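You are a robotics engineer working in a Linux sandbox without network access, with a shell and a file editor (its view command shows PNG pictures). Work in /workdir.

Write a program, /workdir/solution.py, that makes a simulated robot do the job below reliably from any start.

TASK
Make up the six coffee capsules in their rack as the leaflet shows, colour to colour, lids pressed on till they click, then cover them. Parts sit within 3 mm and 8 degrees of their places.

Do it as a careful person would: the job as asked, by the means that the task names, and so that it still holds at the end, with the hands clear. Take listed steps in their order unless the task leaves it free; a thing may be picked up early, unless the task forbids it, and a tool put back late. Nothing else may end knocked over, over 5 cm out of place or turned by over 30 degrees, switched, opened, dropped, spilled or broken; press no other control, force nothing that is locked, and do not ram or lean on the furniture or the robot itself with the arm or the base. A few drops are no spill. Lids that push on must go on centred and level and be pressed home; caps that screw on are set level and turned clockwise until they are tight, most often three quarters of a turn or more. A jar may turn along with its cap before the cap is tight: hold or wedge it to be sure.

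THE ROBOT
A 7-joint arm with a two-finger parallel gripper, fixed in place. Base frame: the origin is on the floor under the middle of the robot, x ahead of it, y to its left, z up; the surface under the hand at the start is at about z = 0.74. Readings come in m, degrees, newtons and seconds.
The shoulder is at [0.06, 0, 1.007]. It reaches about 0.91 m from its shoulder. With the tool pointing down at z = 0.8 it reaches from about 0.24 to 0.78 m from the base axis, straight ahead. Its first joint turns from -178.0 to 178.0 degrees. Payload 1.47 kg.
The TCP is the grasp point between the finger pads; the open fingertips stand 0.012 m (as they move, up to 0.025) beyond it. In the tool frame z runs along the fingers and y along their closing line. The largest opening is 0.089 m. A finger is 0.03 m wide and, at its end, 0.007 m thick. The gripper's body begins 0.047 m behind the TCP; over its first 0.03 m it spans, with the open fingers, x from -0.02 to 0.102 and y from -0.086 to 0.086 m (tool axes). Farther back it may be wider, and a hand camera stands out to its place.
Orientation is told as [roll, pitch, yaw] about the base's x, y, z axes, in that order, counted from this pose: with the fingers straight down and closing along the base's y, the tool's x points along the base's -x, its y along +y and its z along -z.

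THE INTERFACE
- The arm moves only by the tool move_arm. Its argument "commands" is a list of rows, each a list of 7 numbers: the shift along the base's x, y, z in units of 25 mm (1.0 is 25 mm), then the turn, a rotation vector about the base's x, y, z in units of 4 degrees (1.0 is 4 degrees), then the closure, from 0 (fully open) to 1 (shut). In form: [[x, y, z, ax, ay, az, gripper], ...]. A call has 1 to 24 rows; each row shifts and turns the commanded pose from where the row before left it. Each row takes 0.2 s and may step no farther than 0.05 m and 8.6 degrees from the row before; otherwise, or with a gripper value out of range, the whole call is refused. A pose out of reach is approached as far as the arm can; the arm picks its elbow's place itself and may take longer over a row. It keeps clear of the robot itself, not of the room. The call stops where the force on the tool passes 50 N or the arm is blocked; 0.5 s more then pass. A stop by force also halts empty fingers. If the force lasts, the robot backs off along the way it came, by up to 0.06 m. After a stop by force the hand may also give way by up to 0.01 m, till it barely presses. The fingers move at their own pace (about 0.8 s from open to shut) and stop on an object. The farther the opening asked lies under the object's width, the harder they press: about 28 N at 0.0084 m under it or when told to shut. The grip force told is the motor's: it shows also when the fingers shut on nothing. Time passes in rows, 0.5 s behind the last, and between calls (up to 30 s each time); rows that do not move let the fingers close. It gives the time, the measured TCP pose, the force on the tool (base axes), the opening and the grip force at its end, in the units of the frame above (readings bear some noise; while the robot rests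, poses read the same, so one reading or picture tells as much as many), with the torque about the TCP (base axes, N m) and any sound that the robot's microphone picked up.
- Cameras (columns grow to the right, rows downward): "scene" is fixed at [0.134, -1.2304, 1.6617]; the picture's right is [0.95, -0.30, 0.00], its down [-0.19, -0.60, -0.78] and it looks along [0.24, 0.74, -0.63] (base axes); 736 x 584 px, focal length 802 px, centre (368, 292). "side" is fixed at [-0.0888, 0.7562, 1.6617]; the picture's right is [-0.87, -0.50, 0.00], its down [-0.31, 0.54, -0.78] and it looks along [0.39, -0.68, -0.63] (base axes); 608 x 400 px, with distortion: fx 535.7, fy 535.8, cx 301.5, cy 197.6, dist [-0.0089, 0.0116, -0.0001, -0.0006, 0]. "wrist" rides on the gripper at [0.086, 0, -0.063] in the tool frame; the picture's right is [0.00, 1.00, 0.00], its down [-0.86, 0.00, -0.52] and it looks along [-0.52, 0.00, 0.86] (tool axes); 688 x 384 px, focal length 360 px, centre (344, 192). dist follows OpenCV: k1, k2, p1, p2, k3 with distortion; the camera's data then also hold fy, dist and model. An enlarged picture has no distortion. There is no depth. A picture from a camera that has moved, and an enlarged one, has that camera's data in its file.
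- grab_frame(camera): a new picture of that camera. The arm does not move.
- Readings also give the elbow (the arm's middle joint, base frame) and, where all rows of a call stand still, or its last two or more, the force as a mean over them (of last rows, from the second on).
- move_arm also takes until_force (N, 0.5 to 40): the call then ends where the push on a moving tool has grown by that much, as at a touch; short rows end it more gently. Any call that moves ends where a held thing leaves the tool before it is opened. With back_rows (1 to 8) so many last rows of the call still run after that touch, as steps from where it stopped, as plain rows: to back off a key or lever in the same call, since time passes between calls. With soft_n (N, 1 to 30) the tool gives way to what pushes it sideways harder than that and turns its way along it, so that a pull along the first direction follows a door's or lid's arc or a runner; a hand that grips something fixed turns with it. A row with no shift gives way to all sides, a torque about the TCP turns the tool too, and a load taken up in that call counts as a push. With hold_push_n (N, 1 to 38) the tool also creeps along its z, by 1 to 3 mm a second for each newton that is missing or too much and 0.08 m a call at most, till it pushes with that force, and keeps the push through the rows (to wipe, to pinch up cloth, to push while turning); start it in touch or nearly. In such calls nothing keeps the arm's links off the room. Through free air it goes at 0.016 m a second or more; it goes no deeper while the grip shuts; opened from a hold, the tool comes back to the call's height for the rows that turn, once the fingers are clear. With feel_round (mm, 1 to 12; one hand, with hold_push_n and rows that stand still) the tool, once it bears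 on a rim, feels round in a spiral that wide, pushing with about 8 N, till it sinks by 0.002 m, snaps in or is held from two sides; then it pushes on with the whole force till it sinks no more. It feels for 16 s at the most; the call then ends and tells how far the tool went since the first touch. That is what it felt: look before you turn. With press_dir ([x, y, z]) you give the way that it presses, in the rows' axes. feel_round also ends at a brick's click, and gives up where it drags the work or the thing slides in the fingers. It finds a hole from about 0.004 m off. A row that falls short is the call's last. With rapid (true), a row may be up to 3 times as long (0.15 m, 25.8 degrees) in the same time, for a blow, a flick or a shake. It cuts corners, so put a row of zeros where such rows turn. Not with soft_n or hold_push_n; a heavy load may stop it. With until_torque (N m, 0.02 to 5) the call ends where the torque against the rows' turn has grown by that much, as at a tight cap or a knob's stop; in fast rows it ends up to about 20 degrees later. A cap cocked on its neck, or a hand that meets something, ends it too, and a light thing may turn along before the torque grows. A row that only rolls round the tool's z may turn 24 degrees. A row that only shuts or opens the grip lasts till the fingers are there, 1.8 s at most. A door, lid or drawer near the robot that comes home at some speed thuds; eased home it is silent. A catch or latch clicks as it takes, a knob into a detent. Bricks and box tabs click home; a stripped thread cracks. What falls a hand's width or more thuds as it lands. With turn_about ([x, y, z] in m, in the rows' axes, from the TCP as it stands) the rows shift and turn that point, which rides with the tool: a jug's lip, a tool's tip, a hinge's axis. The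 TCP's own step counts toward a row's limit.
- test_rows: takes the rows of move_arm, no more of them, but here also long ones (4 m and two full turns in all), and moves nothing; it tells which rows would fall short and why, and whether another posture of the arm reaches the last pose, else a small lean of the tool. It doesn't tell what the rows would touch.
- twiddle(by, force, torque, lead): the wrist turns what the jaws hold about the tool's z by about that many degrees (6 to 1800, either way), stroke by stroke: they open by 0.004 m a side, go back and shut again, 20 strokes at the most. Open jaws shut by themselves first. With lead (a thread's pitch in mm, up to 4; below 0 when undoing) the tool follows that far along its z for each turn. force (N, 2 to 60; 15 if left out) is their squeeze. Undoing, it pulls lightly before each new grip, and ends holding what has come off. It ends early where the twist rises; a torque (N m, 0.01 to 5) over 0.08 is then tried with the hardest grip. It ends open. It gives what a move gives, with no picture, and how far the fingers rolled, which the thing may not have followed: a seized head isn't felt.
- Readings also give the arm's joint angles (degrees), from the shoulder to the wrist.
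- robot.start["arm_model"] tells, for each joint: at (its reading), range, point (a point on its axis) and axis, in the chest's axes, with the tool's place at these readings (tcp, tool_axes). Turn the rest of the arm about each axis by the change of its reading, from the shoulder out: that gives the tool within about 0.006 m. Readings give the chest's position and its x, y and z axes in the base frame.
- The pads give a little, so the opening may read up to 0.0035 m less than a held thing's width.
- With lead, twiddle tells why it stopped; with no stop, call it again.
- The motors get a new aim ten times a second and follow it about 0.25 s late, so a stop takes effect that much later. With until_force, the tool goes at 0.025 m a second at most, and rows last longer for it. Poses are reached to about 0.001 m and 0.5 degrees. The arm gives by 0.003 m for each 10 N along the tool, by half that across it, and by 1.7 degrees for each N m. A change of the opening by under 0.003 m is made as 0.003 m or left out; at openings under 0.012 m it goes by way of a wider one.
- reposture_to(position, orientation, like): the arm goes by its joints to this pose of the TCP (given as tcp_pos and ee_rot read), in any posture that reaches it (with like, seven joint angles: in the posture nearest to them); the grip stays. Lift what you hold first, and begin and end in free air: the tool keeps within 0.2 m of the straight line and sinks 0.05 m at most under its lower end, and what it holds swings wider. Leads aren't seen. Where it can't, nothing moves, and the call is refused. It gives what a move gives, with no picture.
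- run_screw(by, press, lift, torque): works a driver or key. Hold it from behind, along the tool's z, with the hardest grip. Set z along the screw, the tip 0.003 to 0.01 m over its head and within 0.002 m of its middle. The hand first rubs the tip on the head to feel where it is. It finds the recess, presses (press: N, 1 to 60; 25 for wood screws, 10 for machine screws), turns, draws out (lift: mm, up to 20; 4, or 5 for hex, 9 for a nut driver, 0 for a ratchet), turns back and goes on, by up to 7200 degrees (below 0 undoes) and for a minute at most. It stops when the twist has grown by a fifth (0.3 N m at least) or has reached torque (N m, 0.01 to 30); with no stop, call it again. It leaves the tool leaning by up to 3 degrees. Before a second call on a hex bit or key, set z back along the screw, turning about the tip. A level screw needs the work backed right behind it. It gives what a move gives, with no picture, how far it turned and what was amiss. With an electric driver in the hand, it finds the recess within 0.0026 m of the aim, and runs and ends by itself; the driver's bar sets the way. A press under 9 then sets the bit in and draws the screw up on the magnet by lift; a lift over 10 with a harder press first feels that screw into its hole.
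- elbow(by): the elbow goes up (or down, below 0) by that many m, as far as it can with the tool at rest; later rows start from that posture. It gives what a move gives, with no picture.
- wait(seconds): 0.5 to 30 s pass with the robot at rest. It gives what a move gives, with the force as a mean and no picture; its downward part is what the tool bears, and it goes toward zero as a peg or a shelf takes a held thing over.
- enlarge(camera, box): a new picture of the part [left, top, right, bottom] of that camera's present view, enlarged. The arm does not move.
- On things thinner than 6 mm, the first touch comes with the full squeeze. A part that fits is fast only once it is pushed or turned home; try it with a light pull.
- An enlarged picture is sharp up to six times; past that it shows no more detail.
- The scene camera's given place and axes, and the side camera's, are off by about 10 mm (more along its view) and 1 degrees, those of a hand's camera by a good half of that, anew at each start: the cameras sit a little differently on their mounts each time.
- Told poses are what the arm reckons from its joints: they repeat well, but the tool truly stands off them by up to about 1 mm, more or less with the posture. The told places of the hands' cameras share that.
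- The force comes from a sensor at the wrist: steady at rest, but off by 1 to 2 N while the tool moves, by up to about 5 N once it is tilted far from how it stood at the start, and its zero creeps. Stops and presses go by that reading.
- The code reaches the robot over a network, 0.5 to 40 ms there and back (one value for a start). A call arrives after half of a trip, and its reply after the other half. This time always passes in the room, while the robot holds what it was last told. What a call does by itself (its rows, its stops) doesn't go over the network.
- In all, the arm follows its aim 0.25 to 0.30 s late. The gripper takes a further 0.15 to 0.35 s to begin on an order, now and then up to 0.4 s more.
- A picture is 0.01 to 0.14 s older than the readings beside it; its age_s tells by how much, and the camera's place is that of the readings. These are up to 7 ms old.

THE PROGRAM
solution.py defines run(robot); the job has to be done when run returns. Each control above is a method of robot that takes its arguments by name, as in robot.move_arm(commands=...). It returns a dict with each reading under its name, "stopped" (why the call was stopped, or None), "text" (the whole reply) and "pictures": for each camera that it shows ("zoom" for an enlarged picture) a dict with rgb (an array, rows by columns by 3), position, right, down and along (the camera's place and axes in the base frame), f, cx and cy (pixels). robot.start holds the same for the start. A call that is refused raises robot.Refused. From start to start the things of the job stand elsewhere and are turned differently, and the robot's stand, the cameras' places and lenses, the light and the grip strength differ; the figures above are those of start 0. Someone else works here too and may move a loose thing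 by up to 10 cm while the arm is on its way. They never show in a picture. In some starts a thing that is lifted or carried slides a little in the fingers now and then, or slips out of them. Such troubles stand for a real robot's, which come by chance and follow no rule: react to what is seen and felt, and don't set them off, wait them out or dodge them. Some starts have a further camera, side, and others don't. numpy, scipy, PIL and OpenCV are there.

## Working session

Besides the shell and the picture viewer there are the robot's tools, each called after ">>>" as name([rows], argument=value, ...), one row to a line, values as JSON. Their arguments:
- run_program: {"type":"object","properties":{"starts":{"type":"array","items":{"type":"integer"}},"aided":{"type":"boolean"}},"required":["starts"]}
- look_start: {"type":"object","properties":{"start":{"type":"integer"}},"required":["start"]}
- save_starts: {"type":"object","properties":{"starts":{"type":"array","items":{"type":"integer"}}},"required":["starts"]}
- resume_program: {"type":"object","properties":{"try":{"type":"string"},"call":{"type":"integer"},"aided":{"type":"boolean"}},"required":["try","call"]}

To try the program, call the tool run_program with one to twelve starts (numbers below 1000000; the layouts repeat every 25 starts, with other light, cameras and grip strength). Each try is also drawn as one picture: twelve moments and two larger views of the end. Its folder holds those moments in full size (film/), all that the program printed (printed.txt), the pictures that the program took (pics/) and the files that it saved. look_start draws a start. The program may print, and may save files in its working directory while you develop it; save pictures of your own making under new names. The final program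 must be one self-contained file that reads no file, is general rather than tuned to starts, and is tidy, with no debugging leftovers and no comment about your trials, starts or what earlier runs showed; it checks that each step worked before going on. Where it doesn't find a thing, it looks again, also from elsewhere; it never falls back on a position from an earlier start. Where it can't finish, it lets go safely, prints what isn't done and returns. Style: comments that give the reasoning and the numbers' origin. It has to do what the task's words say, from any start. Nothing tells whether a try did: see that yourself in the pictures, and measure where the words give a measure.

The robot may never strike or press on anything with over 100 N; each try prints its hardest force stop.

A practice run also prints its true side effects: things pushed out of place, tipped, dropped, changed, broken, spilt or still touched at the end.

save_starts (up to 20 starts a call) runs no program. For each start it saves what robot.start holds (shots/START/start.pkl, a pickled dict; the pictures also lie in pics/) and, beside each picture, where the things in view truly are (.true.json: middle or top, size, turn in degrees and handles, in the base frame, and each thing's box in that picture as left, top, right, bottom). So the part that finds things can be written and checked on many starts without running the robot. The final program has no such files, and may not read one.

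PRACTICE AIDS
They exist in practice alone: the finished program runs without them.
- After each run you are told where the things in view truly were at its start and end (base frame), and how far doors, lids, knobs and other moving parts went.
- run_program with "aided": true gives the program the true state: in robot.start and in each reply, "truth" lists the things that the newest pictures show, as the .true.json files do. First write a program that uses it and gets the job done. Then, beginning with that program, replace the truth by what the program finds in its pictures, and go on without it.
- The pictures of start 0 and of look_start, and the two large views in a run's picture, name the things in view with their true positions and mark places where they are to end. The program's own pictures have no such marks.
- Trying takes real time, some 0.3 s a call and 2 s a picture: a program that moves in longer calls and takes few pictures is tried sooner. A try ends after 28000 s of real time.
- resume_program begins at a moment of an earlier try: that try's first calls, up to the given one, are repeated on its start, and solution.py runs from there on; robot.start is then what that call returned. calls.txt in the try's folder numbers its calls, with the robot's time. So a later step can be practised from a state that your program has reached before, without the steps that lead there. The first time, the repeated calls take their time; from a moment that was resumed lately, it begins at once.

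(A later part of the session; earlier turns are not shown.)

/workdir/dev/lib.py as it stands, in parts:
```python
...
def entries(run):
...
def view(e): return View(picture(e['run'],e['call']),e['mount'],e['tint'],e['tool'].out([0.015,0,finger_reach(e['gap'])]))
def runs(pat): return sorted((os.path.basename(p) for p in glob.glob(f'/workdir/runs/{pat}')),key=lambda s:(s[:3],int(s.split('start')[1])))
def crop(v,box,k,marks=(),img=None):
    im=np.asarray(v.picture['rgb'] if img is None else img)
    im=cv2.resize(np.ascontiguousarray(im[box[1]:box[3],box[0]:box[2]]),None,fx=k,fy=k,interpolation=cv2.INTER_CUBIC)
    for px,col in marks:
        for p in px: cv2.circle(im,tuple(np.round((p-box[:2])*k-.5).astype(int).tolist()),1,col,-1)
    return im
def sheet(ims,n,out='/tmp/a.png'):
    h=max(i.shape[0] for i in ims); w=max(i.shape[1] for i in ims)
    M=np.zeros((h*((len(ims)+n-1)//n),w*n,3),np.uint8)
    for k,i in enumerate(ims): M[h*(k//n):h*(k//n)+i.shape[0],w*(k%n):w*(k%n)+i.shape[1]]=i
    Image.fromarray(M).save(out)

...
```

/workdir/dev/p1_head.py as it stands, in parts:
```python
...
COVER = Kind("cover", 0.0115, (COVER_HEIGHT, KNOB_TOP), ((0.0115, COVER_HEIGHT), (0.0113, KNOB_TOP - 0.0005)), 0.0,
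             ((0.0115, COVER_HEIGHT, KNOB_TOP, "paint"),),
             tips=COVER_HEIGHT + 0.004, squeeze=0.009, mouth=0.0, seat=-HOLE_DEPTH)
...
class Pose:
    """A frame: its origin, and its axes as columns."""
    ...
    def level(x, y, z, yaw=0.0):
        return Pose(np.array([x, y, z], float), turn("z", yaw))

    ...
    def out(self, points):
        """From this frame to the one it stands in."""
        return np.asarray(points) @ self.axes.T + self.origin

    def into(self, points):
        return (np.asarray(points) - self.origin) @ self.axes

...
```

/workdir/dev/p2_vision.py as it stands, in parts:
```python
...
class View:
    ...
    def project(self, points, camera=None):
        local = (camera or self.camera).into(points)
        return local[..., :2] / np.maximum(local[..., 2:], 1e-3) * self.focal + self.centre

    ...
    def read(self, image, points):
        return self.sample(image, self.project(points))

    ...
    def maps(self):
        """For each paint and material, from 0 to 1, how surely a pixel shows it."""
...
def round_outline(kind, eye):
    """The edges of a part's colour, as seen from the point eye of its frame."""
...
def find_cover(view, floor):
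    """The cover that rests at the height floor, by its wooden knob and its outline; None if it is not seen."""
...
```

```bash
cd /workdir/dev && cat p5_stray.py p6_arm.py dbg.py lib.py build.py t_cover.py t_stray.py t_place.py
```

```text
# ---------------------------------------------------------------------------
# Parts in any pose: pictures are compared with what the scene should look like
# ---------------------------------------------------------------------------

def allowing(*shades):
    return np.isin(SHADES, shades).astype(np.float32)


def surfaces(part):
    """For each of a part's solids, the shades that it may show."""
    shades = {"paint": [part.colour], "hollow": [part.colour, "dark"], "paper": ["wood", "pale"], "foil": ["pale", "dark"]}
    return np.array([allowing(*shades[surface]) for *_, surface in part.kind.solids])


def cast(part, eyes, rays, grown=0.0):
    """How far along each ray a part is met (infinite for a miss), and which of its solids."""
    (x, y, z), (dx, dy, dz) = part.pose.into(eyes).T, (rays @ part.pose.axes + 1e-9).T
    steep = dx * dx + dy * dy
    nearest = -(x * dx + y * dy) / steep
    passing = (x + nearest * dx) ** 2 + (y + nearest * dy) ** 2
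    depths = []
    for radius, low, high, _ in part.kind.solids:
        chord = np.sqrt(np.maximum((radius + grown) ** 2 - passing, 0) / steep)
        ends = (low - grown - z) / dz, (high + grown - z) / dz
        enters, leaves = np.maximum(nearest - chord, np.minimum(*ends)), np.minimum(nearest + chord, np.maximum(*ends))
        depths.append(np.where(enters < leaves, enters, np.inf))
    solid = np.argmin(depths, axis=0)
    # A ray goes on into a cup's mouth, far enough to meet a pad in it.
    hollow = np.array([surface == "hollow" for *_, surface in part.kind.solids])
    return np.min(depths, axis=0) + 0.008 * hollow[solid], solid


def backdrop(scene, eyes, rays):
    """What the known things put at the end of each ray: how far it is, and the shades that it may show."""
    eye, ray = scene.rack.into(eyes), rays @ scene.rack.axes
    depth = eye[:, 2] / np.maximum(-ray[:, 2], 1e-6)
    top, base = (eye + ray * (depth * (1 + below / eye[:, 2]))[:, None] for below in (0.0, HOLE_DEPTH))
    from_hole = distance(top[:, None], HOLES).min(1)
    on_block = (np.abs(top[:, :2]) < BLOCK_HALF).all(1)
    on_label = ~on_block & (BASE_X[0] < base[:, 0]) & (base[:, 0] < -BLOCK_HALF[0]) & (np.abs(base[:, 1]) < BASE_HALF_Y)
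    printed = on_label | (on_block & (from_hole > HOLE_RADIUS) & (from_hole < RING_RADIUS + 0.001))
    row = np.abs(np.where(on_label, base[:, 1], top[:, 1])[:, None] - HOLES[::2, 1]).argmin(1)
    shades = allowing("pale", "dark") + printed[:, None] * np.array([allowing(colour) for colour in scene.rows])[row]
    depth[~on_block | (from_hole < HOLE_RADIUS)] = np.inf
    for part in scene.placed + [part for part in scene.loose if part in scene.waiting(part.sort)]:
        met, solid = cast(part, eyes, rays)
        nearer = met < depth
        depth[nearer], shades[nearer] = met[nearer], surfaces(part)[solid[nearer]]
    return depth, shades


def unexplained(view, scene, colour):
    """A map of where a picture shows a colour that nothing known accounts for."""
    columns, rows = (np.arange(1.0, size, 2) for size in view.size)
    pixels = lattice(rows, columns)[:, ::-1]
    _, shades = backdrop(scene, np.tile(view.camera.origin, (len(pixels), 1)), view.rays(pixels))
    known = np.maximum(shades[:, SHADES.index(colour)], pixels[:, 1] > view.finger_row).reshape(len(rows), -1)
    known = cv2.resize(cv2.dilate(known, np.ones((3, 3))), tuple(view.size.tolist()))
    return cv2.morphologyEx((view.maps[colour] * (1 - known)).astype(np.float32), cv2.MORPH_OPEN, np.ones((3, 3)))


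class Evidence:
    """The rays of some pictures that pass a point: what each shows, and what the scene has it show."""

    def __init__(self, views, scene, around):
        eyes, rays, seen = [], [], []
        offsets = lattice(*[np.arange(-0.036, 0.036, 0.0012)] * 2)
        offsets = offsets[np.hypot(*offsets.T) < 0.036]
        for view in views:
            pixels = view.project(around) + offsets * view.pixels_per_metre(around)
            pixels = pixels[view.contains(pixels) & (pixels[:, 1] < view.finger_row)]
            eyes.append(np.tile(view.camera.origin, (len(pixels), 1)))
            rays.append(view.rays(pixels))
            seen.append(np.column_stack([view.sample(view.maps[shade], pixels) for shade in SHADES]))
        self.eyes, self.rays, self.seen = np.vstack(eyes), np.vstack(rays), np.vstack(seen)
        self.depth, self.expected = backdrop(scene, self.eyes, self.rays)

    def changes(self, part):
        """The rays that a part would take over, and how their shades would change."""
        met, solid = cast(part, self.eyes, self.rays)
        taken = met < self.depth
        return taken, surfaces(part)[solid[taken]] - self.expected[taken]

    def gain(self, part):
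        """By how many rays the pictures agree better with the part there."""
        taken, change = self.changes(part)
        return float((self.seen[taken] * change).sum())

    def score(self, part):
        """That gain as a share of what it could be, less for more of the part's colour just round it."""
        taken, change = self.changes(part)
        around = np.isfinite(cast(part, self.eyes, self.rays, grown=0.004)[0]) & ~taken
        surplus = (self.seen * (1 - self.expected))[around] @ allowing(part.colour)
        telling = change.clip(0) @ allowing(part.colour, "pale")
        return min((self.gain(part) - surplus.sum()) / max(telling.sum(), 100), 1.0)


def mouth_shows(views, pose):
    """Above zero if a cup in this pose looks open at its top, below zero if at its foot.

    Light and shade vary across the open end, and hardly at all across the closed one.
    """
    face = np.vstack([circle(count) * radius for count, radius in ((6, 0.004), (12, 0.008), (20, 0.012))])
    verdict = 0.0
    for view in views:
        sight = pose.into(view.camera.origin) - CUP.middle
        facing = sight[2] / np.linalg.norm(sight)
        light = np.log(view.read(view.rgb, pose.out(face + UP * CUP.body[int(facing > 0)])).max(1) + 5)
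        if abs(facing) > 0.2:
            verdict += facing * (min(np.ptp(np.percentile(light, (10, 90))), 0.8) - 0.4)
    return verdict


def find_stray(views, scene, sort, around):
    """The pose in which a part of that sort best explains the pictures near a point, and how well."""
    kind, colour = sort
    # Its middle is about where the unexplained colour of all pictures comes together.
    steps = np.arange(-0.03, 0.031, 0.003)
    points = lattice(around[0] + steps, around[1] + steps, scene.table + np.arange(0.005, 0.08, 0.003))
    heat = sum(view.read(cv2.GaussianBlur(unexplained(view, scene, colour), (0, 0),
                                          0.6 * kind.radius * view.pixels_per_metre(around)), points) for view in views)
    middle = points[heat.argmax()]
    evidence = Evidence(views, scene, middle)

    def placed(centre):
        return Part(kind, colour, centre @ Pose.level(*-kind.middle), standing=False)

    def climb(centre, strides):
        """Step along and about its axes as long as that gains; a radian is about as much as its radius."""
        best = evidence.gain(placed(centre))
        for stride in strides:
            moves = np.vstack([sign * np.diag([1, 1, 1, 1 / kind.radius, 1 / kind.radius, 0])[:5] for sign in (1, -1)])
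            while True:
                gain, moved = max(((evidence.gain(placed(moved)), moved) for moved in map(centre.nudged, moves * stride)),
                                  key=lambda trial: trial[0])
                if gain <= best:
                    break
                best, centre = gain, moved
        return best, centre

    tilts = [(0, 0), (180, 0)] + [(tilt, way) for tilt in (45, 90, 135) for way in range(0, 360, 60)]
    rough = [climb(Pose(middle, turn("z", way) @ turn("y", tilt)), [0.003]) for tilt, way in tilts]
    rough.sort(key=lambda found: -found[0])
    _, centre = max((climb(centre, [0.002, 0.001, 0.0005]) for _, centre in rough[:4]), key=lambda found: found[0])

    # A pad is the same at both ends; a cup's outline is. The knob is too small to show the cover's tilt.
    if (kind is PAD and centre.tilt > 90) or (kind is CUP and mouth_shows(views, placed(centre).pose) < 0):
        centre = Pose(centre.origin, centre.axes @ turn("x", 180))
    part = placed(Pose.level(*centre.origin) if kind is COVER else centre)
    part.score = evidence.score(part)
    return part
# ---------------------------------------------------------------------------
# The arm
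# ---------------------------------------------------------------------------

class Arm:
    """Moves by stances, and keeps track of the pose last commanded."""

    def __init__(self, robot):
        self.robot = robot
        self.reading = robot.start
        self.aim = self.tool
        self.opening = WIDEST
        self.heard_click = False

    @property
    def tool(self):
        angles = Rotation.from_euler("xyz", self.reading["ee_rot"], degrees=True)
        return Pose(np.array(self.reading["tcp_pos"], float), angles.as_matrix() @ FINGERS_DOWN)

    @property
    def stance(self):
        return Stance.of(self.aim)

    @property
    def gap(self):
        return self.reading["finger_gap"]

    @property
    def force(self):
        return np.array(self.reading["wrist_force"], float)

    def call(self, control, **arguments):
        try:
            reply = getattr(self.robot, control)(**arguments)
        except self.robot.Refused as refusal:
            raise Trouble(f"{control} was refused ({refusal})") from None
        note_call(control, reply, arguments)  #DBG
        sounds = [line for line in reply["text"].splitlines() if line.startswith("heard")]
        self.heard_click |= any("snap" in sound or "click" in sound for sound in sounds)
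        return reply

    def picture(self):
        return self.call("grab_frame", camera="wrist")["pictures"]["wrist"]

    def follow(self, stances, **options):
        """Run one row for each stance. Tells whether all of them ran."""
        closure = float(np.clip(1 - self.opening / WIDEST, 0, 1))
        for first in range(0, len(stances), 24):
            rows, aim = [], self.aim
            for stance in stances[first:first + 24]:
                twist = Rotation.from_matrix(stance.pose.axes @ aim.axes.T).as_rotvec(degrees=True)
                rows.append([*np.round([*(stance.point - aim.origin) / 0.025, *twist / 4], 5).tolist(), closure])
                aim = stance.pose
            self.reading = self.call("move_arm", commands=rows, **options)
            self.aim = self.tool if self.reading["stopped"] else aim
            if self.reading["stopped"]:
                return False
        return True

    def go(self, *goals, stride=0.04):
        """Through free air."""
        if not self.follow([step for here, there in zip((self.stance, *goals), goals)
                            for step in here.way_to(there, stride)]):
            raise Trouble(f"the arm stopped on its way ({self.reading['stopped']})")
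        # Poses are reached to about 1 mm. More is what a push has left in the commanded pose.
        miss = self.tool.origin - self.aim.origin
        self.aim = replace(self.aim, origin=self.aim.origin + miss * (0.25 if np.linalg.norm(miss) < 0.0015 else 1.0))
        if np.linalg.norm(miss) > 0.008:
            self.aim = self.tool
            raise Trouble("the arm fell short")

    def feel(self, goal, force, stride):
        """Toward a stance until something pushes back that hard. Tells whether it did."""
        return not self.follow(self.stance.way_to(goal, stride), until_force=force)

    def ease_down(self, force):
        """Bear down for 2.4 s while giving way sideways, so that a chamfer can guide the load."""
        self.follow([self.stance] * 12, hold_push_n=force, soft_n=1, press_dir=[0, 0, -1])
        self.aim = self.tool

    def grip(self, opening):
        self.opening = opening
        self.follow([self.stance])

    def unwind(self, stance):
        """Go there by the joints, ending with the elbow upright over the shoulder."""
        bearing, _, _, swing, _ = stance.polar
        angles = Rotation.from_matrix(stance.pose.axes @ FINGERS_DOWN).as_euler("xyz", degrees=True)
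        self.reading = self.call("reposture_to", position=stance.point.tolist(), orientation=angles.tolist(),
                                 like=[bearing, -5, 0, 100, 0, 75, 180 - swing])
        self.aim = self.tool


# development logging
import pickle, sys
CALLS = [0]
TRUTH = [None]


def note(text):
    with open("dev.txt", "a") as file:
        print(f"[{CALLS[0]}] {text}", file=file)


def note_call(control, reading, arguments):
    CALLS[0] += 1
    if control == "grab_frame":
        TRUTH[0] = reading.get("truth")
        return
    extra = [line for line in reading["text"].splitlines() if not line.startswith(
        ("t:", "tcp", "ee_", "wrist", "ft_", "finger", "joint", "elbow", "chest", "mean", "stops so"))]
    options = {k: v for k, v in arguments.items() if k in ("until_force", "hold_push_n")}
    with open("calls_dev.txt", "a") as file:
        print(f"[{CALLS[0]}] t {reading['t']} rows {len(arguments.get('commands', []))} {options} p {reading['tcp_pos']} "
              f"rot {reading['ee_rot']} F {reading['wrist_force']} gap {reading['finger_gap']} {reading['finger_force']} q {reading['joint angles']} "
              f"{[e[:90] for e in extra]}", file=file)


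def truths(part):
    return [t for t in TRUTH[0] or [] if t['name'].split()[-1] == part.kind.name and (part.kind is COVER or t['name'].startswith(part.colour))]


def note_stray(job, part, views):
    if part is None:
        return note("stray none")
    t = min(truths(part), key=lambda t: np.linalg.norm(t['centre'] - part.middle), default=None)
    note(f"stray {part} {part.score:.2f} at {(job.scene.rack.into(part.middle) * 1e3).round()} tilt {part.pose.tilt:.0f} "
         f"mouth {mouth_shows(views, part.pose):.2f} truth {t and (((t['centre'] - part.middle) * 1e3).round(1), t.get('tilt'))}")


def note_trouble(job, trouble):
    note(f"TROUBLE {trouble} (tool in rack {(job.scene.rack.into(job.arm.tool.origin) * 1e3).round()})")


def note_view(job):
    plain = lambda pose: pose and (pose.origin, pose.axes)
    tag, tool = sys._getframe(2).f_code.co_name, job.arm.tool
    if job.load and TRUTH[0]:
        believed = tool.out(job.load.middle if job.load.kind is not COVER else job.load.pose.out(UP * 0.029))
        t = min(truths(job.load), key=lambda t: np.linalg.norm(t['centre'] - believed), default=None)
        if t and np.linalg.norm(t['centre'] - believed) < 0.03:
            note(f"   truth {tag}: off {((t['centre'] - believed) @ turn('z', job.arm.stance.yaw) * 1e3).round(1)} tilt {t.get('tilt')}")
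    with open("views.pkl", "ab") as file:
        pickle.dump(dict(call=CALLS[0], tag=tag, mount=job.mount, tint=job.tint, tool=plain(tool), gap=job.arm.gap,
                         table=job.scene.table, rack=plain(job.scene.rack), rows=job.scene.rows, leaflet=plain(job.scene.leaflet),
                         truth=TRUTH[0], name=str(job.load or ''), held=job.load and plain(job.load.pose),
                         filled=[p.filled for p in job.scene.places],
                         loose=[(p.kind.name, p.colour, plain(p.pose), p.score, p.standing) for p in job.scene.loose]), file)
import pickle, json, glob, os, sys, time
from PIL import Image
_d='/workdir/dev/'
exec(''.join(open(n).read()+'\n' for n in sorted(glob.glob(_d+'p[0-6]_*.py'))))
def note(*a): pass
def picture(run,call):
    grabs=[int(l.split()[0]) for l in open(f'/workdir/runs/{run}/calls.txt') if 'grab_frame' in l]
    files=sorted(glob.glob(f'/workdir/runs/{run}/pics/*_wrist.png'),key=lambda p:int(os.path.basename(p).split('_')[0]))[1:]
    b=files[grabs.index(call)][:-4]
    j=json.load(open(b+'.json')); j['rgb']=np.array(Image.open(b+'.png').convert('RGB')); return j
def entries(run):
    out=[]
    with open(f'/workdir/runs/{run}/views.pkl','rb') as f:
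        while True:
            try: e=pickle.load(f)
            except EOFError: return out
            e['run']=run
            for k in ('tool','rack','held'): e[k]=e[k] and Pose(*e[k])
            out.append(e)
def view(e): return View(picture(e['run'],e['call']),e['mount'],e['tint'],e['tool'].out([0.015,0,finger_reach(e['gap'])]))
def runs(pat): return sorted((os.path.basename(p) for p in glob.glob(f'/workdir/runs/{pat}')),key=lambda s:(s[:3],int(s.split('start')[1])))
def crop(v,box,k,marks=(),img=None):
    im=np.asarray(v.picture['rgb'] if img is None else img)
    im=cv2.resize(np.ascontiguousarray(im[box[1]:box[3],box[0]:box[2]]),None,fx=k,fy=k,interpolation=cv2.INTER_CUBIC)
    for px,col in marks:
        for p in px: cv2.circle(im,tuple(np.round((p-box[:2])*k-.5).astype(int).tolist()),1,col,-1)
    return im
def sheet(ims,n,out='/tmp/a.png'):
    h=max(i.shape[0] for i in ims); w=max(i.shape[1] for i in ims)
    M=np.zeros((h*((len(ims)+n-1)//n),w*n,3),np.uint8)
    for k,i in enumerate(ims): M[h*(k//n):h*(k//n)+i.shape[0],w*(k%n):w*(k%n)+i.shape[1]]=i
    Image.fromarray(M).save(out)

KINDS=dict(cup=CUP,pad=PAD,lid=LID,cover=COVER)
def sort_of(name):
    w=name.split(); return KINDS[w[-1]],('wood' if w[-1]=='cover' else w[0])
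def scene_of(e):
    sc=Scene(e['rack'],e['rows']); sc.table=e['table']
    for k,p in enumerate(sc.places):
        if 'filled' in e: p.filled=e['filled'][k]
        elif p.kind is not COVER: p.filled=p.kind.name in e['stacks'][int(distance(HOLES,p.spot).argmin())]
    sc.loose=[Part(KINDS[k],c,Pose(*p),s,st) for k,c,p,s,st in e.get('loose',[])]
    if e.get('leaflet'): sc.leaflet=Pose(*e['leaflet'])
    return sc
import sys, re, glob
final = 'final' in sys.argv
text = ''.join(open(n).read().rstrip('\n') + '\n\n\n' for n in sorted(glob.glob('/workdir/dev/p[0-9]_*.py')))
if final:
    text = ''.join(l for l in text.splitlines(True) if not l.rstrip().endswith('#DBG'))
    text = re.sub(r'\n{4,}', '\n\n\n', text)
else:
    text += open('/workdir/dev/dbg.py').read()
    for extra in sys.argv[1:]:
        text += '\n\n' + open('/workdir/dev/' + extra).read()
open('/workdir/solution.py', 'w').write(text.rstrip('\n') + '\n')
compile(text, 'solution.py', 'exec')
print(len(text.splitlines()), 'lines')
exec(open('/workdir/dev/lib.py').read())
for run in runs('01[02]*'):
    for e in entries(run):
        if e['tag'] not in('cover','cover after') or not e['truth']: continue
        v=view(e); t=[t for t in e['truth'] if 'cover' in t['name']][0]
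        c=find_cover(v,e['table']+(0 if e['tag']=='cover' else BLOCK_TOP-HOLE_DEPTH))
        print(run,e['tag'],c and ('%.2f'%c.score,((c.middle-t['centre'])@e['tool'].axes*1e3).round(1)[:2],round(wrap(c.pose.yaw+90-t['yaw'],180),1)))
exec(open('/workdir/dev/lib.py').read())
for run in runs(sys.argv[1]):
    A=entries(run); E=[e for e in A if e['tag'].startswith('stray')]
    for k in range(0,len(E)-2,3):
        ts=[t for t in (E[k+2]['truth'] or []) if t['name'].split()[::2]==E[k]['name'].split()]
        if not ts: continue
        t=min(ts,key=lambda t:distance(np.array(t['centre']),E[k]['tool'].origin)); c=np.array(t['centre'])
        if distance(c,E[k]['tool'].origin)>.05: continue
        V=[view(e) for e in E[k:k+3]]; sc=scene_of(E[k])
        sc.loose=[Part(*sort_of(u['name']),Pose.level(*u['centre'][:2],u['foot_top_z'][0])) for u in E[k+2]['truth'] if u is not t and u.get('tilt',0)<5]
        t0=time.time(); p=find_stray(V,sc,sort_of(t['name']),c+[.01,-.008,0]); dt=time.time()-t0
        p1=find_stray(V[1:2],sc,sort_of(t['name']),c+[.01,-.008,0])
        print(run[4:],t['name'],'tilt',t.get('tilt',0),'->',round(p.pose.tilt),'err',((p.middle-c)*1e3).round(1),'score %.2f'%p.score,'one view %.2f'%p1.score,
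              'mouth %.2f'%mouth_shows(V,p.pose) if p.kind is CUP else '','%.1fs'%dt)
exec(open('/workdir/dev/lib.py').read())
R={}
for run in runs('01[02]*'):
    for e in entries(run):
        if not e['tag'].startswith('after'): continue
        _,k,h=e['tag'].split(); v=view(e); sc=scene_of(e)
        pl=[p for p in sc.places if p.kind.name==k and distance(p.spot,HOLES[int(h)])<1e-6][0]
        pl.filled=False; part=sc.seated(pl)
        R.setdefault((k,pl.colour,'yes'),[]).append(Evidence([v],sc,part.middle).score(part))
        for p in sc.places:
            if p.kind.name==k and not p.filled and p is not pl and v.shows(sc.seated(p).middle,.02):
                pl.filled=True; part=sc.seated(p)
                R.setdefault((k,p.colour,'no'),[]).append(Evidence([v],sc,part.middle).score(part))
for k in sorted(R): print(k,len(R[k]),np.percentile(R[k],[0,10,50,90,100]).round(2))
```

```bash
cd /workdir/dev && sed -n 1,300p p7_job.py
```

```text
# ---------------------------------------------------------------------------
# The job
# ---------------------------------------------------------------------------

SURVEY_HEIGHT = 0.38            # above the table; the leaflet is 0.27 tall
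LOOK_BACK = 0.08                # from so far behind a grasp, the thing shows clear of the fingers
SWINGS = range(40, 321, 10)
SETBACKS = 10                   # so many troubles in a row end the job


class Job:
    def __init__(self, robot):
        self.arm = Arm(robot)
        self.scene = None
        self.mount, self.tint = np.zeros(6), BEIGE
        self.load = None        # the part in the hand, with its pose in the tool frame
        self.last_seen = None   # where a part was when it last went out of sight
        self.setbacks = 0

    # -- Moving and looking ----------------------------------------------------

    def shape(self):
        """Points on the hand and its load, in the tool frame."""
        if self.load is None:
            return hand_points(self.arm.opening)
        return np.vstack([hand_points(self.load.kind.width), self.load.pose.out(self.load.hull)])

    def travel(self, goal):
        for corner in self.scene.route(self.arm.stance, goal, self.shape()):
            self.arm.go(corner, stride=0.03 if self.load else 0.045)
            self.check_hold()

    def carry(self, goal):
        """Travel with a load, by the way on which a slip does least harm if that way is clear."""
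        if self.load.kind is not COVER:
            track = self.scene.track(self.arm.stance, goal, self.load)
            note(f"track {len(track)} room {self.scene.room(track, self.shape()):.3f}")  #DBG
            if self.scene.room(track, self.shape()) > 0.005:
                self.arm.go(*track)
                self.check_hold()
                return
        self.travel(goal)

    def is_holding(self):
        # Empty fingers shut by 4 mm at least; full ones read within 1 mm of the part's width.
        return self.load is not None and abs(self.arm.gap - self.load.kind.width) < 0.0025

    def check_hold(self):
        if self.load and not self.is_holding():
            raise Trouble(f"the {self.load} has left the fingers")

    def choose(self, options, opening, besides=None, approach=True):
        """Of the options (cost, stance), the cheapest once tight room and a turned wrist are paid for; or None.

        With approach, the way in along the fingers and the way out upward have to be free too.
        """
        shape, best = hand_points(opening), (np.inf, None)
        # After a setback, a little chance makes the next attempt differ from the last.
        chance = np.random.default_rng(self.setbacks).random(len(options)) * 2 * max(self.setbacks - 1, 0)
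        costs = [cost + abs(stance.polar[3] - 180) / 100 for cost, stance in options] + chance
        for index in np.argsort(costs):
            stance = options[index][1]
            if costs[index] >= best[0]:
                break
            if not stance.reachable or stance.pose.out(shape)[:, 2].min() < self.scene.table:
                continue
            way = [*(stance.backed(LOOK_BACK * share) for share in (0.15, 0.3, 0.6, 1.0)),
                   stance.shifted(UP * TRAVEL_HEIGHT)] if approach else []
            room = self.scene.room([stance, *way], shape, besides)
            cost = costs[index] + 1500 * max(0.011 - room, 0)
            if room > 0.0005 and cost < best[0]:
                best = (cost, stance)
                self.room = room  #DBG
        note(f"   stance {best[1] and best[1].polar.round(3).tolist()} cost {best[0]:.1f} room {getattr(self, 'room', 0):.3f}")  #DBG
        return best[1]

    def look(self):
        fingertip = self.arm.tool.out([0.015, 0, finger_reach(self.arm.gap)])
        view = View(self.arm.picture(), self.mount, self.tint, fingertip)
        note_view(self)  #DBG
        return view

    def looks_at(self, point, away, swings):
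        """Pictures of a point from that far off, from as near each of the swings as there is room for."""
        # The middle of the picture's clear part is 22 degrees back from the camera at (0.086, 0, -0.063).
        target = np.array([0.086 - 0.4 * (away + 0.063), 0.0, away])
        stances = [Stance(point, azimuth(point) + swing, lean) for swing in SWINGS[::2] for lean in (0, 15, 30, 45)]
        stances = [stance.shifted(-stance.pose.axes @ target) for stance in stances]
        for swing in swings:
            options = [(abs(stance.polar[3] - swing) / 10 + stance.lean / 10, stance) for stance in stances]
            stance = self.choose(options, self.arm.opening, approach=False)
            if stance:
                self.travel(stance)
                yield self.look()

    def sweep(self, swing):
        """Pictures of the whole table, from high up."""
        bearing, radius = Stance(self.scene.rack.origin, 0).polar[:2]
        # The camera looks sideways, about 10 degrees of bearing ahead of the hand.
        bearings = np.clip(bearing + np.arange(-54, 55, 18) + (-6 if swing < 180 else 16), -130, 130)
        if self.arm.stance.polar[0] > bearings.mean():
            bearings = bearings[::-1]
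        for each in bearings:
            self.travel(Stance.from_polar(each, np.clip(radius, 0.42, 0.55), self.scene.table + SURVEY_HEIGHT, swing))
            yield self.look()

    def take_note(self, view):
        """Bring the scene up to date with a picture. Gives the standing parts in it."""
        scene = self.scene
        seen = find_parts(view, scene.table, lambda point: scene.is_open_table(point) and view.shows(point, 0.016))
        cover = find_cover(view, scene.table)
        if cover and scene.is_open_table(cover.middle) and view.shows(cover.middle, COVER.radius):
            seen.append(cover)
        for part in seen:
            # The steeper the view, the surer one kind is told from another.
            part.score -= 0.5 * max(distance(part.middle, view.camera.origin) - 0.1, 0)
        scene.update(view, seen)
        return seen

    # -- Getting to know the table ---------------------------------------------

    def locate_rack(self):
        """Look down from high up, at ever wider bearings, until all six rings show."""
        arm = self.arm
        bearing, height = arm.stance.polar[0], NOMINAL_TABLE + SURVEY_HEIGHT
        arm.go(arm.stance.shifted(UP * (height - arm.stance.point[2])))
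        arm.unwind(Stance.from_polar(bearing, 0.45, height, 90))
        for swing, offsets in ((90, (0, -25, -50, 25, 50, -75)), (270, (-40, -15, 10, 35, 60, 85))):
            for offset in offsets:
                arm.go(Stance.from_polar(np.clip(bearing + offset, -120, 120), 0.45, height, swing))
                picture = arm.picture()
                view = View(picture, self.mount, table_tint(picture))
                score, rack, rows = find_rack(view, NOMINAL_TABLE + BLOCK_TOP, list(permutations(COLOURS)))
                note(f"rack score {score:.2f}")  #DBG
                # Four rings of a rack that is taken one row off would score 2/3.
                if score > 0.75:
                    return Scene(rack, rows)
        raise Trouble("the rack is nowhere to be seen")

    def feel_rack(self, scene):
        """The height of the rack's top, by a touch of the shut fingers."""
        arm = self.arm
        # Between four holes the top is flat; the camera stays on the side away from the leaflet.
        bearing, radius = Stance(scene.rack.out([0, 0.033, 0]), 0).polar[:2]
        arm.opening = 0.0
        arm.go(Stance.from_polar(bearing, radius, arm.stance.point[2], 90))
        arm.go(Stance.from_polar(bearing, radius, NOMINAL_TABLE + BLOCK_TOP + finger_reach(0) + 0.025, 90))
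        # Rigid on rigid: 10 mm a second to find it, then half of that to measure.
        if not arm.feel(arm.stance.shifted(-UP * 0.048), 3, 0.002):
            raise Trouble("the rack's top was not felt")
        arm.go(arm.stance.shifted(UP * 0.003))
        arm.feel(arm.stance.shifted(-UP * 0.006), 3, 0.001)
        top = arm.tool.origin[2] - finger_reach(0)
        arm.go(arm.stance.shifted(UP * 0.1))
        return top

    def survey(self):
        """Find the rack, calibrate the camera on it, and note everything else."""
        arm, scene = self.arm, self.locate_rack()
        top = self.feel_rack(scene)
        arm.opening = WIDEST
        bearing, radius = Stance(scene.rack.origin, 0).polar[:2]
        pictures = []
        # Turning the hand shows the camera's offset; shifting it shows its turn about the tool.
        for swing, height, aside in ((90, 0.14, 0.05), (70, 0.18, -0.05), (130, 0.2, 0.0), (180, 0.15, 0.06),
                                     (180, 0.17, -0.06), (230, 0.2, 0.0), (270, 0.14, 0.05), (290, 0.18, -0.05)):
            stance = Stance.from_polar(bearing, min(radius, 0.62) - 0.01, top + height, swing)
            arm.go(stance.shifted(stance.pose.axes[:, 1] * aside))
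            pictures.append(arm.picture())
        self.tint = np.median([table_tint(picture) for picture in pictures], axis=0)
        found = calibrate(pictures, self.tint, top, scene.rows)
        if found is None:
            raise Trouble("the pictures of the rack do not agree")
        self.mount, scene.rack = found
        scene.table = top - BLOCK_TOP
        note(f"cal {CAL[-1]} top {top:.4f} rack {scene.rack.origin.round(4)} {scene.rack.yaw:.2f} mount {(self.mount * 1e3).round(1)} tint {self.tint}")  #DBG

        self.scene, views = scene, []
        for swing in (90, 270):
            views += self.sweep(swing)
            scene.leaflet = find_leaflet(views, scene.table, scene.rack.origin)
            if scene.leaflet:
                break
        for view in views:
            self.take_note(view)
        scene.mark_field()
        note(f"survey leaflet {CAL[-1]:.2f} {len(scene.loose)} " + ", ".join(f"{p} {p.score:.2f}" for p in scene.loose))  #DBG

    def track_rack(self, view):
        """Refit the rack where it is believed to be; that takes out the arm's own error of a millimetre."""
        scene = self.scene
        outlines = ring_outlines(scene.rows, bool(scene.placed))
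        pose, share = fit_pose([view], scene.rack, outlines, (0.003, 0.003, 0, 0, 0, 0.01), (0.004, 0.002, 0.001))
        note(f"rack {share:.2f} {((pose.origin - scene.rack.origin) * 1e3).round(1)} {pose.yaw - scene.rack.yaw:.2f}")  #DBG
        if share > 0.3:
            scene.rack = pose
        return share > 0.3

    def check_rack(self):
        """See that the rack is still where it was, or else find it anew."""
        scene = self.scene
        for view in self.looks_at(scene.rack.origin, 0.22, (180, 90, 270)):
            if self.track_rack(view):
                return
            score, rack, _ = find_rack(view, scene.table + BLOCK_TOP, [scene.rows], bool(scene.placed))
            if score > 0.6:
                scene.rack = rack
                return
        raise Trouble("the rack is no longer to be seen")

    # -- Finding a part again --------------------------------------------------

    def examine(self, sort, point):
        """Look closely from three sides for such a part, however it lies. Gives it, or None."""
        views = list(self.looks_at(point, 0.11, (90, 180, 270) if self.arm.stance.polar[3] < 180 else (270, 180, 90)))
        part = find_stray(views, self.scene, sort, point) if views else None
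        note_stray(self, part, views)  #DBG
        if part is None or part.score < 0.45:
            return None
        self.scene.admit(part)
        return part

    def search(self, sort):
        """Look for a missing part: where one was last seen, then from higher up, then all over the table."""
        scene, near, examined = self.scene, self.last_seen, []
        self.last_seen = None
        nearby = [] if near is None else [self.looks_at(near, 0.17, [180]), self.looks_at(near, 0.27, [90, 270])]
        for view in chain(*nearby, self.sweep(270), self.sweep(90)):
            self.take_note(view)
            if not scene.lacks(sort):
                return
            # A part lies about 2 cm above the table, on average over what it may have fallen on.
            level = scene.table + 0.02 + sort[0].body[0]
            spots = [view.on_plane(centre, level)
                     for centre in patches(view, unexplained(view, scene, sort[1]), level, 4e-5, 3e-3)]
            hints = [find_stray([view], scene, sort, spot) for spot in spots
                     if scene.is_in_front(spot) and scene.within_field(spot) > -0.2
                     and all(distance(spot, other) > 0.02 for other in examined)]
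            note("hints " + ", ".join(f"{h.score:.2f} {(scene.rack.into(h.middle) * 1e3).round()}" for h in hints))  #DBG
            for hint in sorted(hints, key=lambda hint: -hint.score)[:2]:
                if hint.score > 0.3 and scene.lacks(sort):
                    examined.append(hint.middle)
                    self.examine(sort, hint.middle)
            if not scene.lacks(sort):
                return
        raise Trouble(f"a {Part(*sort, None)} is nowhere to be seen")

    def confirm(self, part):
        """Look at a standing part from close by. Gives it as it is now."""
        scene, view = self.scene, self.look()
        alike = [other for other in self.take_note(view) if other.sort == part.sort and other in scene.loose]
        found = min(alike, key=lambda other: distance(other.middle, part.middle), default=None)
        note(f"saw {found} {found and (round(found.score, 2), found.middle.round(4))} mouth {found and round(mouth_shows([view], found.pose), 2)}")  #DBG
        if found and found.score > 0.7 and (found.kind is not CUP or mouth_shows([view], found.pose) > 0):
            return found
        doubted = found or part
        scene.loose = [other for other in scene.loose if other is not doubted]
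        self.last_seen = doubted.middle
        found = None if doubted.is_gone_from(view) else self.examine(part.sort, doubted.middle)
        if found not in scene.loose:
            raise Trouble(f"the {part} is no longer where it was")
        return found

    # -- Picking up ------------------------------------------------------------

    def plan_grasp(self, part):
        """The best stance and opening to take a part with; None if the hand finds no room."""
        yaws = azimuth(part.middle) + np.array(SWINGS)
        if part.standing:
            # Out of reach or room it is taken with a lean, and then has to be put down and taken again: the 10.
            options = [(abs(aside) * 500, pinch(part, yaw, 0, aside)) for yaw in yaws for aside in (0, -0.006, 0.006)]
            options += [(10 + lean / 5, pinch(part, yaw, lean, 0)) for yaw in yaws for lean in range(12, 61, 8)]
        else:
            # The fingers close on its flanks, across its axis. It is righted by what is left of the leans.
            if 12 < part.pose.tilt < 168:
                yaws = heading(part.pose.axes[:, 2]) + np.array([-6, 0, 6, 174, 180, 186])
            stances = [(overlap, aside, clasp(part, yaw, lean, aside, overlap)) for yaw in yaws for lean in LEANS[:-1]
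                       for aside in (0, -0.006, 0.006) for overlap in (0.011, 0.008, 0.005)]
            options = [(max(tilt_left(part.kind, stance.pose.inverse() @ part.pose) - 30, 0) / 2 + abs(stance.lean) / 10
                        + abs(aside) * 500 + (0.011 - overlap) * 2000, stance) for overlap, aside, stance in stances]
        for opening in part.kind.width + np.array([0.012, 0.006]):
            stance = self.choose(options, opening, part)
            if stance:
                return stance, opening
        return None

    def take(self, part):
        """Pick a part up; or, if it is hemmed in, one of its neighbours."""
        arm, scene = self.arm, self.scene
        neighbours = sorted(scene.loose, key=lambda other: distance(other.middle, part.middle))
        for each in [other for other in neighbours if other.gaps(part.middle[None])[0] < 0.05]:
            plan = self.plan_grasp(each)
            if plan:
                break
        else:
            raise Trouble(f"the hand finds no room at the {part}")
        grasp, arm.opening = plan
        self.travel(grasp.backed(LOOK_BACK))
        if each.standing:
            each = self.confirm(each)
```

```bash
cd /workdir/dev && sed -n 300,570p p7_job.py
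```

```text
            each = self.confirm(each)
            plan = self.plan_grasp(each)
            if plan is None:
                raise Trouble(f"the hand finds no room at the {each}")
            grasp, arm.opening = plan
            if not arm.stance.is_near(grasp.backed(LOOK_BACK), 0.012, 20):
                self.travel(grasp.backed(LOOK_BACK))
        self.pick(each, grasp)

    def pick(self, part, grasp):
        """From behind the grasp: go in by feel, grip and lift."""
        arm, opening = self.arm, self.arm.opening
        self.scene.loose.remove(part)
        self.last_seen = part.middle
        arm.go(grasp.backed(0.035))
        arm.feel(grasp, 4, 0.005)
        if np.linalg.norm(arm.tool.origin - grasp.point) < 0.004:
            arm.grip(part.kind.width - part.kind.squeeze)
            # The closing fingers centre the part between them.
            held = arm.tool.inverse() @ part.pose
            self.load = replace(part, pose=replace(held, origin=held.origin - held.out(part.kind.middle) * [0, 1, 0]))
        if not self.is_holding():
            self.load = None
            arm.grip(opening)
            arm.go(grasp.backed(LOOK_BACK))
            raise Trouble(f"the fingers missed the {part}")
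        if part.standing:
            self.measure_load(self.look(), sideways=True)
        arm.go(grasp.shifted(UP * TRAVEL_HEIGHT), stride=0.02)
        self.check_hold()

    def measure_load(self, view, sideways):
        """Refit the held part. Until it is lifted it can only be off sideways; after that it slides downward."""
        tool, load = self.arm.tool, self.load
        before = tool @ load.pose
        frame = Pose(before.origin, turn("z", self.arm.stance.yaw))
        turned = frame.inverse() @ before

        def outlines(view, pose):
            return [(image, outline.moved(turned)) for image, outline in load.outlines(view, pose @ turned)]

        slack = (0.003 * sideways, 0, 0.004 * (not sideways), 0, 0, 0.02 * (load.kind is COVER))
        pose, share = fit_pose([view], frame, outlines, slack, (0.004, 0.002, 0.001))
        note(f"load {share:.2f} shift {(frame.into(pose.origin) * 1e3).round(1)} yaw {pose.yaw - frame.yaw:.1f}")  #DBG
        if share > 0.3:
            load.pose = tool.inverse() @ pose @ turned

    # -- Putting down ----------------------------------------------------------

    def lower(self, stance, free):
        """Down to a stance by feel, slowly from the height free above it. Gives how far above it the hand stays."""
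        arm = self.arm
        if not arm.feel(stance.shifted(UP * free), 4, 0.005):
            arm.feel(stance, 4, 0.0015)
        self.check_hold()
        return arm.tool.origin[2] - stance.point[2]

    def let_go(self):
        arm = self.arm
        self.last_seen = arm.tool.out(self.load.middle)
        width, self.load = self.load.kind.width, None
        arm.grip(width + 0.009)
        arm.go(arm.stance.backed(0.03), stride=0.015)
        arm.go(arm.stance.backed(LOOK_BACK - 0.03))

    def set_down(self):
        """Stand the load on a free spot within easy reach, as nearly upright as the hand can lean.

        Tilted by less than some 45 degrees, a part falls on its foot when it is let go.
        """
        scene, load = self.scene, self.load
        hull, spots = load.pose.out(load.hull), scene.ground(0.03)
        radius = np.hypot(*load.hull[:, :2].T).max()
        # Clear of other things and of the field's border, where the arm is neither folded nor stretched.
        costs = (10 * ramp(scene.gaps(spots) - radius, 0.05, 0.01) + 10 * ramp(scene.within_field(spots), 0.06, 0.0)
                 + 40 * np.maximum(np.abs(distance(spots, SHOULDER) - 0.53) - 0.07, 0)
                 + 3 * distance(spots, self.arm.tool.origin))
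        free = np.flatnonzero((scene.gaps(spots) > radius + 0.008) & (scene.within_field(spots) > 0))
        options = []
        for lean in {float(np.clip(righting_lean(load.kind, load.pose), LEANS[0], LEANS[-1])), *LEANS}:
            tilt = abs(righting_lean(load.kind, load.pose) - lean)
            for index in free[np.argsort(costs[free])[:20]]:
                for swing in (180, 150, 210, 120, 240):
                    stance = Stance(spots[index], azimuth(spots[index]) + swing, lean)
                    offset = [*(stance.pose.axes @ load.middle)[:2], (hull @ stance.pose.axes[2]).min()]
                    options.append((costs[index] + tilt / 2, stance.shifted(-np.array(offset))))
        stance = self.choose(options, load.kind.width + 0.009)
        if stance is None:
            raise Trouble(f"there is no room to put the {load} down")
        self.carry(stance.shifted(UP * TRAVEL_HEIGHT))
        # A tilted cover meets the table early with one edge, and has to be eased level.
        if self.lower(stance.shifted(-UP * 0.005), 0.013) > 0.011:
            self.arm.ease_down(5)
        self.let_go()

    def insert(self, place):
        """Lower the load into its place by feel, let go once it is well in, and look that it is there."""
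        arm, scene, load, kind = self.arm, self.scene, self.load, place.kind

        def entering(swing):
            mouth = scene.rack.out(place.spot + UP * kind.mouth)
            stance = upright(load, mouth, azimuth(mouth) + swing)
            askew = wrap(scene.rack.yaw - (stance.pose @ load.pose).yaw, 180) if kind is COVER else 0.0
            return upright(load, mouth, stance.yaw + askew)

        # It waits at the height at which it is carried.
        hover = UP * (TRAVEL_HEIGHT - BLOCK_TOP - kind.mouth)
        stance = self.choose([(0, entering(swing).shifted(hover)) for swing in SWINGS], kind.width + 0.009)
        if stance is None:
            raise Trouble(f"the hand finds no room at the {load}'s place")
        swing = stance.polar[3]
        self.carry(stance)
        for _ in range(2):
            view = self.look()
            self.measure_load(view, sideways=False)
            # Through the cover the rings show too faintly.
            if kind is not COVER and not self.track_rack(view):
                raise Trouble("the rack is not where it was")
            stance = entering(swing)
            # Down to its seat, but not so far that the fingertips meet the rim of a hole or a cup.
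            depth = kind.mouth - kind.seat
            if kind in (CUP, PAD):
                tips = stance.pose.out(hand_points(kind.width))[:, 2].min()
                depth = min(depth, tips - scene.rack.origin[2] - kind.mouth - 0.0005)
            home = stance.shifted(-UP * depth)
            if not arm.stance.is_near(stance.shifted(hover), 0.003, 1.0):
                arm.go(stance.shifted(hover))
            arm.heard_click = False
            short = self.lower(home, depth + 0.004)
            note(f"touch {load} short {short * 1e3:.1f} of {depth * 1e3:.1f}")  #DBG
            if short > 0.2 * depth:
                arm.ease_down(5)
                self.check_hold()
                short = arm.tool.origin[2] - home.point[2]
                note(f"eased {load} short {short * 1e3:.1f} force {arm.force}")  #DBG
            if short < 0.35 * depth:
                self.let_go()
                self.check_place(place)
                return
            arm.go(stance.shifted(hover), stride=0.01)
        raise Trouble(f"the {load} does not go into its place")

    def check_place(self, place):
        """See that a part which has just been let go sits in its place."""
        scene, view = self.scene, self.look()
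        part = scene.seated(place)
        if place.kind is COVER:
            # The block leaves it 2.5 mm of play each way, which across the corner is more than the task allows.
            found = find_cover(view, part.pose.origin[2])
            note(f"cover after {found and (found.score, scene.rack.into(found.middle).round(4), wrap(found.pose.yaw - scene.rack.yaw, 180))}")  #DBG
            place.filled = bool(found) and distance(found.middle, part.middle) < 0.0025
        else:
            score = Evidence([view], scene, part.middle).score(part)
            note(f"placed {part} {score:.2f}")  #DBG
            place.filled = score > 0.45
        if not place.filled:
            raise Trouble(f"the {part} does not seem to sit in its place")
        self.take_note(view)

    def press(self, place):
        """Push a lid home with the shut fingertips, harder step by step until it clicks."""
        arm, scene = self.arm, self.scene
        top = scene.rack.out(place.spot + UP * (LID.seat + LID.body[1]))
        on_lid = Stance(top + UP * finger_reach(0), azimuth(top) + arm.stance.polar[3])
        if distance(arm.stance.point, top) > 0.01:
            self.travel(on_lid.backed(LOOK_BACK))
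        arm.grip(0.0)
        arm.go(on_lid.shifted(UP * 0.008))
        rest = arm.force
        if arm.feel(on_lid.shifted(-UP * 0.006), 3, 0.002):
            first = arm.tool.origin[2]  #DBG
            # The arm gives about 1 mm for 2.2 N. Push fits take up to 35 N; the arm stops at 50 N.
            for _ in range(12):
                push = arm.force - rest
                if push[2] > 40 or (arm.heard_click and push[2] > 6):
                    break
                arm.follow([arm.stance.shifted([*push[:2] * 1.5e-4, -0.002])])
            note(f"press first {(first - on_lid.point[2]) * 1e3:.1f} last {(arm.tool.origin[2] - on_lid.point[2]) * 1e3:.1f} push {push.round(1)} {arm.heard_click}")  #DBG
        place.clicked, arm.heard_click = arm.heard_click, False
        arm.go(on_lid.backed(0.015), stride=0.015)
        arm.go(on_lid.backed(0.05))
        if not place.clicked:
            # It is taken off again and put on anew.
            place.filled = False
            scene.loose.append(replace(scene.seated(place), standing=False))
            raise Trouble(f"the {place.colour} lid did not click")

    # -- The leaflet's steps ---------------------------------------------------

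    def undone(self):
        return [place for place in self.scene.places if not place.filled or (place.kind is LID and not place.clicked)]

    def step(self):
        """Do the next thing that the table calls for."""
        scene = self.scene
        due = [place for place in self.undone() if place.kind is self.undone()[0].kind]
        unpressed = [place for place in due if place.filled]
        missing = [place.sort for place in due if scene.lacks(place.sort)]
        if unpressed:
            self.press(unpressed[0])
        elif missing:
            note(f"== search {Part(*missing[0], None)}")  #DBG
            self.search(missing[0])
        else:
            # What lies astray comes first, since it may be in the way; then the nearest.
            part = min((part for place in due for part in scene.waiting(place.sort)),
                       key=lambda part: (part.standing, distance(part.middle, SHOULDER)))
            note(f"== take {part} {part.standing}")  #DBG
            self.take(part)
            # Leaning fingers would meet the rim of a hole or a cup; the cover's knob is far above it.
            straight = abs(self.arm.stance.lean) < 5 or part.kind is COVER
            if self.load.sort == part.sort and self.load.standing and straight:
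                self.insert(scene.open_places(part.sort)[0])
            else:
                self.set_down()

    def recover(self):
        """After a trouble: get clear, empty the hand, and make sure of the rack."""
        arm = self.arm
        if self.load and not self.is_holding():
            self.last_seen = np.append(arm.tool.out(self.load.middle)[:2], self.scene.table + 0.02)
            self.load = None
        lowest = arm.tool.out(self.shape())[:, 2].min()
        if lowest < self.scene.table + TRAVEL_HEIGHT - 0.005:
            arm.go(arm.stance.shifted(UP * (self.scene.table + TRAVEL_HEIGHT - lowest)), stride=0.02)
        was_holding = self.load is not None
        if was_holding:
            self.set_down()
        if self.setbacks % 3 == 0:
            # Troubles that keep coming may be those of a twisted arm.
            high = Stance.from_polar(arm.stance.polar[0], 0.45, self.scene.table + SURVEY_HEIGHT, 180)
            self.travel(high)
            arm.unwind(high)
        if was_holding and not self.scene.lacks((COVER, "wood")) or self.setbacks % 3 == 0:
            self.check_rack()

    def work(self):
        self.survey()
        least, upset, fruitless = len(self.undone()), False, 0
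        while self.undone():
            try:
                if upset:
                    self.recover()
                    upset = False
                self.step()
            except Trouble as trouble:
                print(f"Setback: {trouble}.")
                note_trouble(self, trouble)  #DBG
                self.setbacks, upset = self.setbacks + 1, True
            fruitless += 1
            if len(self.undone()) < least:
                least, self.setbacks, fruitless = len(self.undone()), 0, 0
            if self.setbacks >= SETBACKS or fruitless > 3 * SETBACKS:
                return


def run(robot):
    job = Job(robot)
    try:
        job.work()
    except Trouble as trouble:
        print(f"Stopped: {trouble}.")
    print("Not done: " + ", ".join(str(job.scene.seated(place)) for place in job.undone()) if job.undone() else "Done.")
```

```bash
cd /workdir/dev && python3 t_cover.py && cat > t_cov2.py <<'E'
exec(open('/workdir/dev/lib.py').read())
ims=[]
for run in runs('01[02]*'):
    for e in entries(run):
        if e['tag'] not in('cover',) or not e['truth']: continue
        v=view(e); t=[t for t in e['truth'] if 'cover' in t['name']][0]
        c=find_cover(v,e['table'])
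        p=v.project(c.middle).astype(int)
        box=np.array([max(p[0]-60,0),max(p[1]-50,0),p[0]+60,p[1]+50])
        true=Pose.level(*t['centre'][:2],e['table'],t['yaw']+90)
        o=round_outline(COVER,true.into(v.camera.origin))
        ims.append(crop(v,box,3,[(v.project(true.out(o.points)),(255,0,0))]))
        ims.append(crop(v,box,3,[],img=np.dstack([(v.maps['wood']*255).astype(np.uint8)]*3)))
sheet(ims,4)
E
python3 t_cov2.py
```

```text
010_start2 cover ('1.00', array([ 9.5, -1.8]), -0.5)
010_start2 cover after ('1.00', array([ 9.7, -0.5]), 0.0)
012_start0 cover ('1.00', array([ 5.5, -0.7]), 0.3)
012_start0 cover after ('1.00', array([ 4.8, -0.9]), 0.2)
012_start1 cover ('1.00', array([-0.4,  0.1]), 0.5)
012_start1 cover after ('1.00', array([0.6, 1.2]), 0.1)
012_start4 cover ('1.00', array([8.2, 0.1]), 0.0)
012_start4 cover after ('1.00', array([8.8, 0.4]), 0.2)
012_start5 cover ('1.00', array([ 0.6, -0.1]), -0.2)
```

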